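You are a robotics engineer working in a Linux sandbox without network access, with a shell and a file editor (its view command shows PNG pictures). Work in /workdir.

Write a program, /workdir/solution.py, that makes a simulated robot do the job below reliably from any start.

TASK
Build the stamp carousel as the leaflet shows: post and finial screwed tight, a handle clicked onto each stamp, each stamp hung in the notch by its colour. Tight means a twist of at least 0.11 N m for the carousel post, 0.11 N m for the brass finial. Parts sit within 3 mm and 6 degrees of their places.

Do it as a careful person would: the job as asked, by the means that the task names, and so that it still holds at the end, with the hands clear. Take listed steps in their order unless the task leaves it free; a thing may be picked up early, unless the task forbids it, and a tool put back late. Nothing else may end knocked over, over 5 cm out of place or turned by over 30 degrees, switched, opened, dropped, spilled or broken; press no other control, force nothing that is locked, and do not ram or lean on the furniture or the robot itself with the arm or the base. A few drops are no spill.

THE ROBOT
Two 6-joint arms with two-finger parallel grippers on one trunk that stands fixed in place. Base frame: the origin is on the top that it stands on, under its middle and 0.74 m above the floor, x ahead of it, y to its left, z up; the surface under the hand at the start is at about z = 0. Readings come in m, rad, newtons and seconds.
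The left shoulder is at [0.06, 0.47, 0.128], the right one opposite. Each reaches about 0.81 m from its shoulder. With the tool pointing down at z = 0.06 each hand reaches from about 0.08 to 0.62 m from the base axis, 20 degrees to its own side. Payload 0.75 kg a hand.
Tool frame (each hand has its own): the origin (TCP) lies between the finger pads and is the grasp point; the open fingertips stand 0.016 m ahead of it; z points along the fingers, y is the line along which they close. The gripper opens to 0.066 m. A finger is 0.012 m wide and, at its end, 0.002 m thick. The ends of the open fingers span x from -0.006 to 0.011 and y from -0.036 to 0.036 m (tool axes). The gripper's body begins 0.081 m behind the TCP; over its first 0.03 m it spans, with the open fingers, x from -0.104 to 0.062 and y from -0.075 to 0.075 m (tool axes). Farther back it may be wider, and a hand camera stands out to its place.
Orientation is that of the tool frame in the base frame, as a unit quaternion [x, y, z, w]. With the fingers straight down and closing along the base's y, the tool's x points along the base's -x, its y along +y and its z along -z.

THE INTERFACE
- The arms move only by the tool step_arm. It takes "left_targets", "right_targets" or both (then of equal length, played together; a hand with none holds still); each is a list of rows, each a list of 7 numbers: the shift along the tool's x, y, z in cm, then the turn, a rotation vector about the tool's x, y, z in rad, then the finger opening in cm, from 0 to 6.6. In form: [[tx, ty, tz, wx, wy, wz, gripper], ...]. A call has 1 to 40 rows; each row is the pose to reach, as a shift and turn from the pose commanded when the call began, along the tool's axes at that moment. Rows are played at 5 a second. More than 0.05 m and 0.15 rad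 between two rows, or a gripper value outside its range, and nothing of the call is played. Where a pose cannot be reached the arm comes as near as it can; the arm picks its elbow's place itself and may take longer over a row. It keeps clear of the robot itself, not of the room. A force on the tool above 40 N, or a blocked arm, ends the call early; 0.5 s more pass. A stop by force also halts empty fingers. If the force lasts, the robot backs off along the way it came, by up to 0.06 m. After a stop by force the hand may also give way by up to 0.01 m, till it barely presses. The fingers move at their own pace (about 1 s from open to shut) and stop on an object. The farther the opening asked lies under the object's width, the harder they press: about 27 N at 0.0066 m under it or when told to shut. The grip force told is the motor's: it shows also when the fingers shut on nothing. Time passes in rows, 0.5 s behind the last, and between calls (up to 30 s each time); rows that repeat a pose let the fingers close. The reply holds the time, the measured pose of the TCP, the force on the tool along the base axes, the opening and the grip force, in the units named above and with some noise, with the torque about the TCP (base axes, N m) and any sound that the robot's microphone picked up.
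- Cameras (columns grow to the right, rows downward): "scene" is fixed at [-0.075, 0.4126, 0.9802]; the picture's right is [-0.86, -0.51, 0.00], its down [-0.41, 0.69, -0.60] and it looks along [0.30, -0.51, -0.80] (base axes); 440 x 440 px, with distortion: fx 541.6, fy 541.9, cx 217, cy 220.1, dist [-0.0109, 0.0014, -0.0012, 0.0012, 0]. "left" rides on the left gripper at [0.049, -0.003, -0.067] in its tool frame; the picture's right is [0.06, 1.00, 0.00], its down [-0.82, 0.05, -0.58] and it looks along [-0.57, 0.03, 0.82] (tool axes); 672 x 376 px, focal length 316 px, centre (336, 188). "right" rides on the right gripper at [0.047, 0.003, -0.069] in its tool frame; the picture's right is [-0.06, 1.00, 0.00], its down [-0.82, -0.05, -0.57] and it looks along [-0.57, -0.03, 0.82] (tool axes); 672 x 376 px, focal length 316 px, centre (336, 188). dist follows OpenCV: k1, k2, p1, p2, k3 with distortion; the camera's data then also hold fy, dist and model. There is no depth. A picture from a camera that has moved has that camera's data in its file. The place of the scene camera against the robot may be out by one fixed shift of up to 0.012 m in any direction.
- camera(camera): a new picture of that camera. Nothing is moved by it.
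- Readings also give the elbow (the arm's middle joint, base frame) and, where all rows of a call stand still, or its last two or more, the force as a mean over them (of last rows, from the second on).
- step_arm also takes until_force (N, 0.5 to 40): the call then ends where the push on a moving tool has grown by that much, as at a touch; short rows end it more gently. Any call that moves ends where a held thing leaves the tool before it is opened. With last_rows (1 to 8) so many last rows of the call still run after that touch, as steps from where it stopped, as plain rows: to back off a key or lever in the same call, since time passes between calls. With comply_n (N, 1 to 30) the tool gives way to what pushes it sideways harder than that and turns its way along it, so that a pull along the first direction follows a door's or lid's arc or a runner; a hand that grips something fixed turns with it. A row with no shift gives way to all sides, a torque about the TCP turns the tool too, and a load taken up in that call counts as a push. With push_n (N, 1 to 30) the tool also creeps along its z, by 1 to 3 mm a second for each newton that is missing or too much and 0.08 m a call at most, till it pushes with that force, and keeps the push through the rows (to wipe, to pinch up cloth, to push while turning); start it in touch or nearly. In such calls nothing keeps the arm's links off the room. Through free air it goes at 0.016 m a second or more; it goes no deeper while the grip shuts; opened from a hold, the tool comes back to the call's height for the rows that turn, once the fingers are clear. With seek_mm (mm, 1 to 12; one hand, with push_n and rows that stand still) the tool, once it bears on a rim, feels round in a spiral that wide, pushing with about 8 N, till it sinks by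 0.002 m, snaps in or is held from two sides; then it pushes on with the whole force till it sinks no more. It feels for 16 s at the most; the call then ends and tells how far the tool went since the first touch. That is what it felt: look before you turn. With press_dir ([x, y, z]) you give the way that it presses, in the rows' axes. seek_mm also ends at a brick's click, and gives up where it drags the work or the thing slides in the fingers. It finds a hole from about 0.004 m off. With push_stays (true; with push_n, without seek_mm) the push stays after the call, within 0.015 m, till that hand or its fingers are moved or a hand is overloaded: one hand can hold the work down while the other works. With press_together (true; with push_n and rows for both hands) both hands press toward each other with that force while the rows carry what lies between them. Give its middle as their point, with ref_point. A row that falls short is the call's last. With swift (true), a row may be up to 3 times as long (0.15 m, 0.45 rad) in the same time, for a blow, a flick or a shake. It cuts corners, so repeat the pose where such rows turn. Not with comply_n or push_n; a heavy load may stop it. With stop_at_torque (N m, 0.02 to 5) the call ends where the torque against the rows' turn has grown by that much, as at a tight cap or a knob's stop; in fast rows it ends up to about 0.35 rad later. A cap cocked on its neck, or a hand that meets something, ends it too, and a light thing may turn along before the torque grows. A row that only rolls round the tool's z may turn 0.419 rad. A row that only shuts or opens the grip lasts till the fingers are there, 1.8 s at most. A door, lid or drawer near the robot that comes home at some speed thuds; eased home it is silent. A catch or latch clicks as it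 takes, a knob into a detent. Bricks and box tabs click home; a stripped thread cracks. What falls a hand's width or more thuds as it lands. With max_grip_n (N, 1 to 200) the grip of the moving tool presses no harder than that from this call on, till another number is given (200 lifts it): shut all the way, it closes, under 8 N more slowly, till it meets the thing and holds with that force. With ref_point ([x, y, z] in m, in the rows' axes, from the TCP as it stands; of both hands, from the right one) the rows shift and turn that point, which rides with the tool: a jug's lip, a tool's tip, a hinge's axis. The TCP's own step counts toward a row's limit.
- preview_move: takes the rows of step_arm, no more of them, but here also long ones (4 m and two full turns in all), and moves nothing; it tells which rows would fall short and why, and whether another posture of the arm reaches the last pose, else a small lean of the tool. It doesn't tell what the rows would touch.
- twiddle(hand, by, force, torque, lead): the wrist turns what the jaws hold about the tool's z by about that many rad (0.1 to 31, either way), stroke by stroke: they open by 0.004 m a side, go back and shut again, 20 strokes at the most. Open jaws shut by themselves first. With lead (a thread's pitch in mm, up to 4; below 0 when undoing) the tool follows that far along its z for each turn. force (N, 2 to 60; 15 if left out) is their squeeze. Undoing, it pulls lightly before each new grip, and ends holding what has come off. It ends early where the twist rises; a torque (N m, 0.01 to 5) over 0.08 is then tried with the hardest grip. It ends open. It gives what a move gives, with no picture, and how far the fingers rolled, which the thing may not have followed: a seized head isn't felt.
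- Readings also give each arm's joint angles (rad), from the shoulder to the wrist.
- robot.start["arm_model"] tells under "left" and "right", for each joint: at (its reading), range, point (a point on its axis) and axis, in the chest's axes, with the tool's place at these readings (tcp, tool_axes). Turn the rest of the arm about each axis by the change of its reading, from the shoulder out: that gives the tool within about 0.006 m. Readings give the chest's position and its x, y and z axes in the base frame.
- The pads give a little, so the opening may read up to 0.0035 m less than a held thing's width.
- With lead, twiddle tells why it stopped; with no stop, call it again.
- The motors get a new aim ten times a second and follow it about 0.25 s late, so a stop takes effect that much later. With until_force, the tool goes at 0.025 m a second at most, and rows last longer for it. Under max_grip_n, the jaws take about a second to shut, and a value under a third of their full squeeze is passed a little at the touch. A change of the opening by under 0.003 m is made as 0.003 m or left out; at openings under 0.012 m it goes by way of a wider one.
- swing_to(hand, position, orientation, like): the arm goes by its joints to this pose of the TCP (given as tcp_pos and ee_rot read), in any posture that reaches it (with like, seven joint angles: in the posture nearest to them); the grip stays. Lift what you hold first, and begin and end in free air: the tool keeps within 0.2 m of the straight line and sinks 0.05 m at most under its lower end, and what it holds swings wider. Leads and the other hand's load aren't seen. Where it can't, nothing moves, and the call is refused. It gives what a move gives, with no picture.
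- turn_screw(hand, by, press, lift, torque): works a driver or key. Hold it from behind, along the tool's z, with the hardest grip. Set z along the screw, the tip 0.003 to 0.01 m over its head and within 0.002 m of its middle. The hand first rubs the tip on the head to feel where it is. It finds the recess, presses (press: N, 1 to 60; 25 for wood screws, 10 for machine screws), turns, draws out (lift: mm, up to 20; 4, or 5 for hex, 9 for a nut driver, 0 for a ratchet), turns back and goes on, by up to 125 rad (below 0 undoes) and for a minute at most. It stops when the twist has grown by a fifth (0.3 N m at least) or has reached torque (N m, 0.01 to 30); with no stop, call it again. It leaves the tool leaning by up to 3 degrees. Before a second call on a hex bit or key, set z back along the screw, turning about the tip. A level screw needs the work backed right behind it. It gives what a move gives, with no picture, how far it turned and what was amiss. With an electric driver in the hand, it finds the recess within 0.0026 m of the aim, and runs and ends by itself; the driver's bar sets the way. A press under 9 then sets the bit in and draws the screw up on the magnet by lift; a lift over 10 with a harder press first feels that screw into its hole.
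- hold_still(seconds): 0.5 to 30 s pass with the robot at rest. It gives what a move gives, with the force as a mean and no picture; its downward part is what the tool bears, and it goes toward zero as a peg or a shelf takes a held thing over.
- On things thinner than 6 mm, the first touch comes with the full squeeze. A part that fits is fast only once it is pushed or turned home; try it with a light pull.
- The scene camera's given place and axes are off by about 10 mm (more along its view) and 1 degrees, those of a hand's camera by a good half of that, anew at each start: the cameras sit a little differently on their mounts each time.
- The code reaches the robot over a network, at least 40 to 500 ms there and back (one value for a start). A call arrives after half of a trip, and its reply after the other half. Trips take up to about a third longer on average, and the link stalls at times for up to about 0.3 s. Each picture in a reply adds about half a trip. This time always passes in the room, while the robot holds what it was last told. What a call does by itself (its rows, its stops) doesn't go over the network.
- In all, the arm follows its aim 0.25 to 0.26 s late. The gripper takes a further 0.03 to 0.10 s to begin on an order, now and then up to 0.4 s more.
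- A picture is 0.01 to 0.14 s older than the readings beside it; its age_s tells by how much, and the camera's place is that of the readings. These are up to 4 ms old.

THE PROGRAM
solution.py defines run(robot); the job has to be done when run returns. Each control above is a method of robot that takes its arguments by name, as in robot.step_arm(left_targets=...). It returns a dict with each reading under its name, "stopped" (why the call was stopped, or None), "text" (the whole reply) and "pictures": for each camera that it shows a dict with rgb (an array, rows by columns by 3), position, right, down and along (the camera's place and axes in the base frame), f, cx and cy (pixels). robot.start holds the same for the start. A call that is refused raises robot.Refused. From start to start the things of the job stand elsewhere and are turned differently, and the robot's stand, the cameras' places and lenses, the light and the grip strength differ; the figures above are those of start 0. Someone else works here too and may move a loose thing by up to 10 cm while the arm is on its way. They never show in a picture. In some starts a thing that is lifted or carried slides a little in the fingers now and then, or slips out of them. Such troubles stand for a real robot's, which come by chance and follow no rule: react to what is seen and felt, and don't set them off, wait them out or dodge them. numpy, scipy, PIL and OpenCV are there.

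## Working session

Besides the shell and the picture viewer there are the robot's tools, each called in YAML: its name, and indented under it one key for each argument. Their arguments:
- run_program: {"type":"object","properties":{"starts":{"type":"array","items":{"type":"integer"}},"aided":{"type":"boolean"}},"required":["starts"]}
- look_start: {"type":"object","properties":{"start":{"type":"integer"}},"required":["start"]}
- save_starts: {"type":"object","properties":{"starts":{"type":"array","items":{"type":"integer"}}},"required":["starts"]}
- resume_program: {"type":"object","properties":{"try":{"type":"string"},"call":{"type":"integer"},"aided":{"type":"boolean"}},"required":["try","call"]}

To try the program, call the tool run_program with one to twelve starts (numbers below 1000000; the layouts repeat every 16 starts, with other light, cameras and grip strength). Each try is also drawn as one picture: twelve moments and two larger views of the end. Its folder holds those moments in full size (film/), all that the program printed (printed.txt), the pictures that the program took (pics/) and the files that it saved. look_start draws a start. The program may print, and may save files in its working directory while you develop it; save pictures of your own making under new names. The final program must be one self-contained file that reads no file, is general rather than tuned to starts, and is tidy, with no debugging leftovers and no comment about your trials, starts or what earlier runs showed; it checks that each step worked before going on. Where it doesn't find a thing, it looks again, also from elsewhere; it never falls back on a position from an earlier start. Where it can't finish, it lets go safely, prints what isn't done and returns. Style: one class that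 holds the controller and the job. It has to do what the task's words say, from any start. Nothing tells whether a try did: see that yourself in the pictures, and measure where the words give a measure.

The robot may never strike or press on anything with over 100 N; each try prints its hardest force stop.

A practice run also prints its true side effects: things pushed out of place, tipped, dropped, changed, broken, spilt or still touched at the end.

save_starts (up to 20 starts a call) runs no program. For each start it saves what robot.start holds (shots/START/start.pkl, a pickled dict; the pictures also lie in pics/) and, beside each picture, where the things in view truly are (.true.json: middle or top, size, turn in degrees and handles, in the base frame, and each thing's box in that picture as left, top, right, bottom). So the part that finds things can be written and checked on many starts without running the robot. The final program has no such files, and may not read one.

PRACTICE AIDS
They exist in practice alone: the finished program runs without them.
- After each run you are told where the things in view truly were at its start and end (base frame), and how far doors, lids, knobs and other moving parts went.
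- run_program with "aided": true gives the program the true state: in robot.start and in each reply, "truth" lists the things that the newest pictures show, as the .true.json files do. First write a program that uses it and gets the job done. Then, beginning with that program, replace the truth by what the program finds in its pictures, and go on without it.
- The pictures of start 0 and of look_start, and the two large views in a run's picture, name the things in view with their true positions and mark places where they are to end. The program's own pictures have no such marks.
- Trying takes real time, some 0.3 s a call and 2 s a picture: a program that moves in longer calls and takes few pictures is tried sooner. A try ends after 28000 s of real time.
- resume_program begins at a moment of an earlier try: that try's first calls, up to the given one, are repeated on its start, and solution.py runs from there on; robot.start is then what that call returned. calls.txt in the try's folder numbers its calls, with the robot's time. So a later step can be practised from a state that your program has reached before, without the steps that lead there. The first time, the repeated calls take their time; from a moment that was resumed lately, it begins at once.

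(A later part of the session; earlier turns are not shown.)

run_program:
  starts: [0,1,12,13,14,15]
  aided: true

```text
start 0: the program ran to its end; ended at 2622 s after 1843 calls; force stops 0; side effects: none; picture: runs/027_start0/film.png
truly, at the start (base frame, m): carousel foot middle [0.264, -0.175, 0.019], turned 45.0 degrees; carousel wheel middle [0.423, -0.415, 0.012], turned 5.0 degrees; red stamp block middle [0.218, -0.015, 0.015], turned 58.0 degrees; yellow stamp block middle [0.277, 0.067, 0.015], turned -104.0 degrees; green stamp block middle [0.165, -0.31, 0.015], turned 108.0 degrees; blue stamp block middle [0.198, 0.078, 0.015], turned -26.0 degrees; purple stamp block middle [0.199, 0.152, 0.015], turned -133.0 degrees; pink stamp block middle [0.455, 0.105, 0.015], turned -94.0 degrees; carousel post middle [0.259, -0.339, 0.053], turned 105.0 degrees; brass finial middle [0.289, -0.423, 0.014], turned -102.0 degrees; stamp handle middle [0.418, 0.02, 0.022], turned 13.0 degrees; stamp handle middle [0.356, 0.0, 0.012], turned 159.0 degrees; stamp handle middle [0.415, -0.115, 0.012], turned -99.0 degrees; stamp handle middle [0.544, 0.075, 0.011], turned 159.0 degrees; stamp handle middle [0.465, -0.011, 0.038], turned 90.0 degrees; stamp handle middle [0.48, -0.158, 0.011], turned -60.0 degrees
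truly, at the end (base frame, m): carousel foot middle [0.264, -0.175, 0.019], turned 43.0 degrees; carousel wheel middle [0.264, -0.175, 0.108], turned 53.0 degrees; red stamp block middle [0.31, -0.209, 0.062], turned -11.0 degrees; green stamp block middle [0.272, -0.118, 0.062], turned -42.0 degrees; blue stamp block middle [0.219, -0.14, 0.062], turned 50.0 degrees; purple stamp block middle [0.211, -0.198, 0.062], turned -103.0 degrees; pink stamp block middle [0.2, -0.019, 0.015], turned -161.0 degrees; carousel post middle [0.264, -0.175, 0.079], turned 123.0 degrees; brass finial middle [0.264, -0.175, 0.134], turned 100.0 degrees; stamp handle middle [0.317, -0.152, 0.094], turned 145.0 degrees; stamp handle middle [0.219, -0.14, 0.094], turned -173.0 degrees; stamp handle middle [0.211, -0.198, 0.094], turned 27.0 degrees; stamp handle middle [0.306, 0.399, 0.019], turned -97.0 degrees; stamp handle middle [0.31, -0.209, 0.094], turned 46.0 degrees; stamp handle middle [0.272, -0.118, 0.094], turned -142.0 degrees; iron chase middle [0.332, 0.405, 0.009], turned -90.0 degrees
#309 Trouble: the wheel is not where it was
#370 Trouble: the wheel is not where it was
#526 Trouble: the wheel is not where it was
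#664 Trouble: the wheel is not where it was
#721 Trouble: the wheel is not where it was
#815 Trouble: the right arm cannot reach along a line
#889 Trouble: the right arm cannot reach along a line
#1186 Trouble: the handle could not be set down as planned
#1221 Trouble: no handle can be found
#1257 Trouble: no handle can be found
#1293 Trouble: no handle can be found
#1329 Trouble: no handle can be found
#1365 Trouble: no handle can be found
#1405 Trouble: no handle can be found
#1441 Trouble: no handle can be found
#1477 Trouble: no handle can be found
#1513 Trouble: no handle can be found
#1549 Trouble: no handle can be found
#1585 Trouble: no handle can be found
#1625 Trouble: no handle can be found
#1661 Trouble: no handle can be found
#1697 Trouble: no handle can be found
#1733 Trouble: no handle can be found
#1769 Trouble: no handle can be found
#1805 Trouble: no handle can be found
#1842 Not done: the pink stamp
#1843 TRUE red r57 t1 z-46 tilt0; gre r58 t-1 z-46 tilt0; blu r57 t-1 z-46 tilt0; pur r58 t0 z-46 tilt0
#1843 clock 2622.1 cpu 167 calls 1843

start 1: the program ran to its end; ended at 1088 s after 863 calls; force stops 0; side effects: none; picture: runs/027_start1/film.png
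truly, at the start (base frame, m): carousel foot middle [0.341, -0.211, 0.019], turned -11.0 degrees; carousel wheel middle [0.391, -0.445, 0.012], turned -170.0 degrees; red stamp block middle [0.184, -0.231, 0.015], turned -75.0 degrees; yellow stamp block middle [0.228, 0.069, 0.015], turned 19.0 degrees; green stamp block middle [0.315, 0.077, 0.015], turned 34.0 degrees; blue stamp block middle [0.602, 0.069, 0.015], turned 142.0 degrees; purple stamp block middle [0.203, -0.052, 0.015], turned 68.0 degrees; pink stamp block middle [0.265, -0.103, 0.015], turned 86.0 degrees; carousel post middle [0.254, -0.358, 0.053], turned 59.0 degrees; brass finial middle [0.201, -0.319, 0.014], turned -26.0 degrees; stamp handle middle [0.351, 0.085, 0.012], turned -28.0 degrees; stamp handle middle [0.366, -0.025, 0.012], turned -18.0 degrees; stamp handle middle [0.421, -0.105, 0.011], turned -82.0 degrees; stamp handle middle [0.48, 0.06, 0.038], turned 90.0 degrees; stamp handle middle [0.48, 0.005, 0.038], turned 90.0 degrees; stamp handle middle [0.516, -0.076, 0.011], turned -28.0 degrees
truly, at the end (base frame, m): carousel foot middle [0.341, -0.211, 0.019], turned -11.0 degrees; carousel wheel middle [0.341, -0.211, 0.108], turned -134.0 degrees; red stamp block middle [0.3, -0.171, 0.062], turned 85.0 degrees; yellow stamp block middle [0.286, -0.227, 0.062], turned 105.0 degrees; green stamp block middle [0.326, -0.266, 0.062], turned -70.0 degrees; purple stamp block middle [0.396, -0.195, 0.062], turned 162.0 degrees; pink stamp block middle [0.355, -0.155, 0.062], turned -86.0 degrees; brass finial middle [0.341, -0.211, 0.134], turned 132.0 degrees; stamp handle middle [0.326, -0.266, 0.094], turned -107.0 degrees; stamp handle middle [0.396, -0.195, 0.094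], turned 163.0 degrees; stamp handle middle [0.355, -0.155, 0.094], turned -86.0 degrees; stamp handle middle [0.286, -0.227, 0.094], turned -159.0 degrees; stamp handle middle [0.3, -0.171, 0.094], turned -69.0 degrees; stamp handle middle [0.382, -0.251, 0.094], turned 92.0 degrees; iron chase middle [0.332, 0.405, 0.009], turned -90.0 degrees; letter t block middle [0.265, 0.27, 0.012], turned -86.0 degrees
#547 Trouble: the wheel is not where it was
#609 Trouble: the wheel is not where it was
#862 The carousel is built.
#863 TRUE red r57 t-0 z-46 tilt0; yel r57 t0 z-46 tilt0; gre r57 t-1 z-46 tilt0; blu r57 t-0 z-46 tilt0; pur r57 t0 z-46 tilt0; pin r58 t-0 z-46 tilt0
#863 clock 1087.7 cpu 58 calls 863

start 12: the program ran to its end; ended at 1976 s after 1253 calls; force stops 0; side effects: none; picture: runs/027_start12/film.png
truly, at the start (base frame, m): carousel foot middle [0.336, -0.135, 0.019], turned 131.0 degrees; carousel wheel middle [0.418, -0.407, 0.012], turned 16.0 degrees; red stamp block middle [0.452, -0.262, 0.015], turned -158.0 degrees; yellow stamp block middle [0.159, -0.12, 0.015], turned 65.0 degrees; green stamp block middle [0.155, -0.317, 0.015], turned -35.0 degrees; blue stamp block middle [0.243, 0.159, 0.015], turned 29.0 degrees; purple stamp block middle [0.253, 0.091, 0.015], turned 19.0 degrees; pink stamp block middle [0.414, 0.193, 0.015], turned 10.0 degrees; carousel post middle [0.219, -0.233, 0.053], turned 104.0 degrees; brass finial middle [0.242, -0.423, 0.014], turned 31.0 degrees; stamp handle middle [0.361, 0.07, 0.012], turned -120.0 degrees; stamp handle middle [0.318, 0.047, 0.011], turned 159.0 degrees; stamp handle middle [0.451, 0.009, 0.021], turned 142.0 degrees; stamp handle middle [0.48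, 0.11, 0.038], turned 90.0 degrees; stamp handle middle [0.48, 0.055, 0.038], turned 90.0 degrees; stamp handle middle [0.492, -0.111, 0.012], turned 110.0 degrees
truly, at the end (base frame, m): carousel foot middle [0.335, -0.134, 0.019], turned 131.0 degrees; carousel wheel middle [0.336, -0.134, 0.108], turned 55.0 degrees; blue stamp block middle [0.289, -0.101, 0.062], turned -97.0 degrees; purple stamp block middle [0.284, -0.159, 0.062], turned 69.0 degrees; pink stamp block middle [0.331, -0.191, 0.062], turned 122.0 degrees; carousel post middle [0.335, -0.134, 0.079], turned 91.0 degrees; brass finial middle [0.335, -0.134, 0.134], turned -166.0 degrees; stamp handle middle [0.388, -0.11, 0.094], turned -132.0 degrees; stamp handle middle [0.289, -0.101, 0.094], turned -129.0 degrees; stamp handle middle [0.341, -0.075, 0.094], turned 51.0 degrees; stamp handle middle [0.284, -0.159, 0.094], turned 86.0 degrees; stamp handle middle [0.383, -0.167, 0.094], turned -30.0 degrees; stamp handle middle [0.331, -0.191, 0.094], turned -102.0 degrees; iron chase middle [0.332, 0.455, 0.009], turned -90.0 degrees; letter t block middle [0.265, 0.32, 0.012], turned -86.0 degrees; letter y block middle [0.34, 0.32, 0.012], turned -93.0 degrees
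#330 Trouble: the handle is not where it was
#434 Trouble: the fingers do not get down round the handle
#489 Trouble: the handle is not where it was
#616 Trouble: the handle is not where it was
#675 Trouble: the handle is not where it was
#740 Trouble: the wheel is not where it was
#855 Trouble: the handle is not where it was
#914 Trouble: the handle is not where it was
#1111 Trouble: the handle is not where it was
#1149 Trouble: the handle is not where it was
#1252 The carousel is built.
#1253 TRUE red r57 t-0 z-46 tilt0; blu r57 t-0 z-46 tilt0; pur r58 t1 z-46 tilt0; pin r57 t-0 z-46 tilt0
#1253 clock 1975.1 cpu 109 calls 1253

start 13: the program ran to its end; ended at 9609 s after 5345 calls; force stops 36, the hardest at 71 N; side effects: none; picture: runs/027_start13/film.png
truly, at the start (base frame, m): carousel foot middle [0.427, -0.189, 0.019], turned 170.0 degrees; carousel wheel middle [0.391, -0.401, 0.012], turned -44.0 degrees; red stamp block middle [0.228, -0.061, 0.015], turned -27.0 degrees; yellow stamp block middle [0.304, -0.077, 0.015], turned -120.0 degrees; green stamp block middle [0.204, 0.151, 0.015], turned 159.0 degrees; blue stamp block middle [0.272, 0.132, 0.015], turned 17.0 degrees; purple stamp block middle [0.591, 0.145, 0.015], turned -150.0 degrees; pink stamp block middle [0.256, 0.045, 0.015], turned 60.0 degrees; carousel post middle [0.193, -0.176, 0.053], turned 127.0 degrees; brass finial middle [0.206, -0.3, 0.014], turned 102.0 degrees; stamp handle middle [0.409, 0.18, 0.011], turned 15.0 degrees; stamp handle middle [0.361, 0.108, 0.022], turned 80.0 degrees; stamp handle middle [0.372, -0.039, 0.011], turned -24.0 degrees; stamp handle middle [0.428, 0.124, 0.038], turned 90.0 degrees; stamp handle middle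 [0.446, 0.074, 0.021], turned 161.0 degrees; stamp handle middle [0.405, -0.02, 0.016], turned -154.0 degrees
truly, at the end (base frame, m): carousel foot middle [0.396, -0.191, 0.019], turned 161.0 degrees; carousel wheel middle [0.396, -0.191, 0.108], turned -73.0 degrees; red stamp block middle [0.342, -0.206, 0.061], turned 59.0 degrees; yellow stamp block middle [0.384, -0.248, 0.061], turned -115.0 degrees; green stamp block middle [0.262, -0.127, 0.015], turned -43.0 degrees; blue stamp block middle [0.232, -0.051, 0.015], turned 86.0 degrees; purple stamp block middle [0.187, -0.112, 0.015], turned 109.0 degrees; pink stamp block middle [0.256, 0.045, 0.015], turned 60.0 degrees; brass finial middle [0.396, -0.191, 0.134], turned -103.0 degrees; stamp handle middle [0.232, -0.051, 0.047], turned 125.0 degrees; stamp handle middle [0.262, -0.127, 0.047], turned -95.0 degrees; stamp handle middle [0.372, -0.039, 0.011], turned -24.0 degrees; stamp handle middle [0.341, -0.207, 0.093], turned 39.0 degrees; stamp handle middle [0.383, -0.248, 0.093], turned 46.0 degrees; iron chase middle [0.332, 0.455, 0.009], turned -90.0 degrees; letter t block middle [0.265, 0.32, 0.012], turned -86.0 degrees
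fingers have missed the red
#3844 Trouble: the red is not where it was
#3880 Trouble: the red is not where it was
#3918 Trouble: the red is not where it was
#3956 Trouble: the red is not where it was
#3992 Trouble: the red is not where it was
#4027 Trouble: the yellow cannot be found
#4063 Trouble: the yellow cannot be found
#4097 Trouble: the yellow cannot be found
#4133 Trouble: the yellow cannot be found
#4169 Trouble: the yellow cannot be found
#4203 Trouble: the yellow cannot be found
#4248 Trouble: the wheel is not where it was
#4303 Trouble: the wheel is not where it was
#4355 Trouble: the wheel is not where it was
#4409 Trouble: the wheel is not where it was
#4462 Trouble: the wheel is not where it was
#4513 Trouble: the wheel is not where it was
#4567 Trouble: the wheel is not where it was
#4620 Trouble: the wheel is not where it was
#4672 Trouble: the wheel is not where it was
#4727 Trouble: the wheel is not where it was
#4782 Trouble: the wheel is not where it was
#4835 Trouble: the wheel is not where it was
#4883 Trouble: the right arm was stopped: stopped in row 2 (right hand): the force on the tool passed its
#4922 Trouble: the right arm was stopped: stopped in row 3 (right hand): the force on the tool passed its
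#4959 Trouble: the right arm was stopped: stopped in row 3 (right hand): the force on the tool passed its
#4998 Trouble: the right arm was stopped: stopped in row 2 (right hand): the force on the tool passed its
#5037 Trouble: the right arm was stopped: stopped in row 2 (right hand): the force on the tool passed its
#5074 Trouble: the right arm was stopped: stopped in row 2 (right hand): the force on the tool passed its
#5113 Trouble: the right arm was stopped: stopped in row 2 (right hand): the force on the tool passed its
#5152 Trouble: the right arm was stopped: stopped in row 2 (right hand): the force on the tool passed its
#5189 Trouble: the right arm was stopped: stopped in row 3 (right hand): the force on the tool passed its
#5229 Trouble: the right arm was stopped: stopped in row 2 (right hand): the force on the tool passed its
#5269 Trouble: the right arm was stopped: stopped in row 2 (right hand): the force on the tool passed its
#5307 Trouble: the right arm was stopped: stopped in row 2 (right hand): the force on the tool passed its
#5344 Not done: the red stamp, the yellow stamp, the green stamp, the blue stamp, the purple sta
#5345 TRUE red r56 t-1 z-47 tilt1; yel r58 t1 z-47 tilt1
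#5345 clock 9608.5 cpu 1681 calls 5345

start 14: the program ran to its end; ended at 1492 s after 1126 calls; force stops 0; side effects: none; picture: runs/027_start14/film.png
truly, at the start (base frame, m): carousel foot middle [0.378, -0.143, 0.019], turned -86.0 degrees; carousel wheel middle [0.348, -0.432, 0.012], turned 80.0 degrees; red stamp block middle [0.176, 0.213, 0.015], turned 116.0 degrees; yellow stamp block middle [0.148, 0.028, 0.015], turned -47.0 degrees; green stamp block middle [0.358, 0.185, 0.015], turned 165.0 degrees; blue stamp block middle [0.119, -0.069, 0.015], turned 8.0 degrees; purple stamp block middle [0.232, 0.028, 0.015], turned -153.0 degrees; pink stamp block middle [0.27, -0.283, 0.015], turned -10.0 degrees; carousel post middle [0.359, -0.311, 0.053], turned 53.0 degrees; stamp handle middle [0.362, 0.115, 0.011], turned 149.0 degrees; stamp handle middle [0.425, 0.065, 0.022], turned -90.0 degrees; stamp handle middle [0.351, 0.025, 0.011], turned -14.0 degrees; stamp handle middle [0.538, 0.109, 0.011], turned -122.0 degrees; stamp handle middle [0.48, 0.055, 0.038], turned 90.0 degrees; stamp handle middle [0.495, -0.066, 0.011], turned 40.0 degrees; peg board middle [0.45, 0.055, 0.009], turned -90.0 degrees
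truly, at the end (base frame, m): carousel foot middle [0.373, -0.139, 0.019], turned -82.0 degrees; carousel wheel middle [0.373, -0.139, 0.108], turned 88.0 degrees; blue stamp block middle [0.316, -0.137, 0.062], turned -67.0 degrees; purple stamp block middle [0.342, -0.189, 0.062], turned -162.0 degrees; pink stamp block middle [0.4, -0.19, 0.062], turned 40.0 degrees; stamp handle middle [0.347, -0.088, 0.094], turned -22.0 degrees; stamp handle middle [0.316, -0.137, 0.094], turned 9.0 degrees; stamp handle middle [0.4, -0.19, 0.094], turned -50.0 degrees; stamp handle middle [0.342, -0.189, 0.094], turned 30.0 degrees; stamp handle middle [0.43, -0.141, 0.094], turned 98.0 degrees; iron chase middle [0.332, 0.455, 0.009], turned -90.0 degrees; letter t block middle [0.265, 0.32, 0.012], turned -86.0 degrees; letter y block middle [0.34, 0.32, 0.012], turned -93.0 degrees; red wedge middle [0.415, 0.32, 0.011], turned -96.0 degrees; letter u block middle [0.265, 0.255, 0.012], turned -88.0 degrees; letter a block middle [0.34, 0.255, 0.012], turned -83.0 degrees
#85 Trouble: the foot is not where it was
#170 Trouble: the wheel is not where it was
#509 Trouble: the wheel is not where it was
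#564 Trouble: the wheel is not where it was
#709 Trouble: the handle has slipped out of the hand
#858 Trouble: the wheel is not where it was
#1125 The carousel is built.
#1126 TRUE blu r57 t-0 z-46 tilt0; pur r59 t0 z-46 tilt0; pin r58 t-0 z-46 tilt0
#1126 clock 1492.1 cpu 78 calls 1126

start 15: the program ran to its end; ended at 665 s after 471 calls; force stops 0; side effects: none; picture: runs/027_start15/film.png
truly, at the start (base frame, m): carousel foot middle [0.105, -0.16, 0.019], turned 177.0 degrees; carousel wheel middle [0.37, -0.342, 0.012], turned -3.0 degrees; red stamp block middle [0.359, -0.184, 0.015], turned -17.0 degrees; yellow stamp block middle [0.55, 0.065, 0.015], turned -146.0 degrees; green stamp block middle [0.238, -0.197, 0.015], turned -65.0 degrees; blue stamp block middle [0.288, 0.141, 0.015], turned 38.0 degrees; purple stamp block middle [0.109, 0.01, 0.015], turned 149.0 degrees; pink stamp block middle [0.262, -0.096, 0.015], turned 4.0 degrees; carousel post middle [0.219, -0.316, 0.053], turned 66.0 degrees; brass finial middle [0.13, -0.367, 0.014], turned -161.0 degrees; stamp handle middle [0.331, 0.108, 0.011], turned -96.0 degrees; stamp handle middle [0.286, 0.005, 0.012], turned -21.0 degrees; stamp handle middle [0.354, -0.103, 0.011], turned 48.0 degrees; stamp handle middle [0.404, 0.114, 0.012], turned 137.0 degrees; stamp handle middle [0.437, 0.048, 0.022], turned 111.0 degrees; stamp handle middle [0.419, -0.109, 0.011], turned -121.0 degrees
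truly, at the end (base frame, m): carousel foot middle [0.189, -0.199, 0.019], turned 157.0 degrees; carousel wheel middle [0.189, -0.199, 0.108], turned 14.0 degrees; red stamp block middle [0.359, -0.184, 0.015], turned -17.0 degrees; yellow stamp block middle [0.55, 0.065, 0.015], turned -146.0 degrees; green stamp block middle [0.207, -0.034, 0.015], turned -44.0 degrees; blue stamp block middle [0.288, 0.141, 0.015], turned 38.0 degrees; purple stamp block middle [0.109, 0.01, 0.015], turned 149.0 degrees; pink stamp block middle [0.262, -0.096, 0.015], turned 4.0 degrees; brass finial middle [0.13, -0.367, 0.014], turned -161.0 degrees; stamp handle middle [0.331, 0.108, 0.011], turned -96.0 degrees; stamp handle middle [0.286, 0.005, 0.012], turned -21.0 degrees; stamp handle middle [0.354, -0.103, 0.011], turned 48.0 degrees; stamp handle middle [0.404, 0.114, 0.012], turned 137.0 degrees; stamp handle middle [0.437, 0.048, 0.022], turned 111.0 degrees; stamp handle middle [0.419, -0.109, 0.011], turned -121.0 degrees; iron chase middle [0.282, 0.405, 0.009], turned -90.0 degrees
#138 Trouble: the wheel is not where it was
#242 Trouble: the right arm was stopped: out of reach
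#279 Trouble: the right arm was stopped: out of reach
#318 Trouble: the right arm was stopped: out of reach
#357 Trouble: the right arm was stopped: out of reach
#394 Trouble: the right arm was stopped: out of reach
#433 Trouble: the right arm was stopped: out of reach
#470 Not done: the finial, the red stamp, the yellow stamp, the green stamp, the blue stamp, th
#471 TRUE 
#471 clock 664.4 cpu 44 calls 471
```

```bash
cd /workdir; ls; ls runs | tail -20; wc -l src/*.py; cat lg.sh
```

```text
__pycache__
an1.py
an2.py
an3.pkl
an3.py
an4.py
an5.py
an6.py
an7.pkl
an7.py
an8.py
an9.py
build.py
cs.py
ctl.py
d1.py
d10.py
d2.py
d3.pkl
d3.py
d4.pkl
d4.py
d5.py
d6.py
d7.py
d8.py
d9.py
dbg.py
dev.py
e1.py
e2.py
e3.py
e4.py
e5.py
e6.py
e7.py
e8.py
ed.py
exp.py
g1.py
kin.py
lg.sh
lint.py
mk.py
mont.py
p1.py
pics
pp.sh
replay.py
rp.py
runs
shots
sol.py
solution.py
src
src_026
src_old
start0
t1.py
t2.py
t3.py
t4.py
t5.py
t6.py
t7.py
t8.py
t9.py
tr.py
trace.txt
v
vis.py
024_start11
024_start2
024_start3
024_start4
024_start5
024_start6
024_start7
024_start8
024_start9
025_start0
026_start0
026_start1
026_start2
026_start4
027_start0
027_start1
027_start12
027_start13
027_start14
027_start15
    82 src/a_head.py
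   105 src/b_arm.py
   144 src/c_parts.py
   242 src/d_vision.py
    67 src/e_world.py
    50 src/f_class.py
   230 src/g_see.py
   102 src/h_room.py
   125 src/i_plan.py
   130 src/j_move.py
   115 src/k_look.py
   281 src/l_hand.py
   197 src/m_job.py
  1870 total
# lg.sh run a b [exclude regex]
awk -v a=$2 -v b=$3 '{n=$1; if (substr(n,1,1)=="#") {sub("#","",n); cur=n+0}; if (cur>=a && cur<=b) print}' runs/$1/trace.log | grep -v "${4:-put }" | cut -c1-${W:-190}
```

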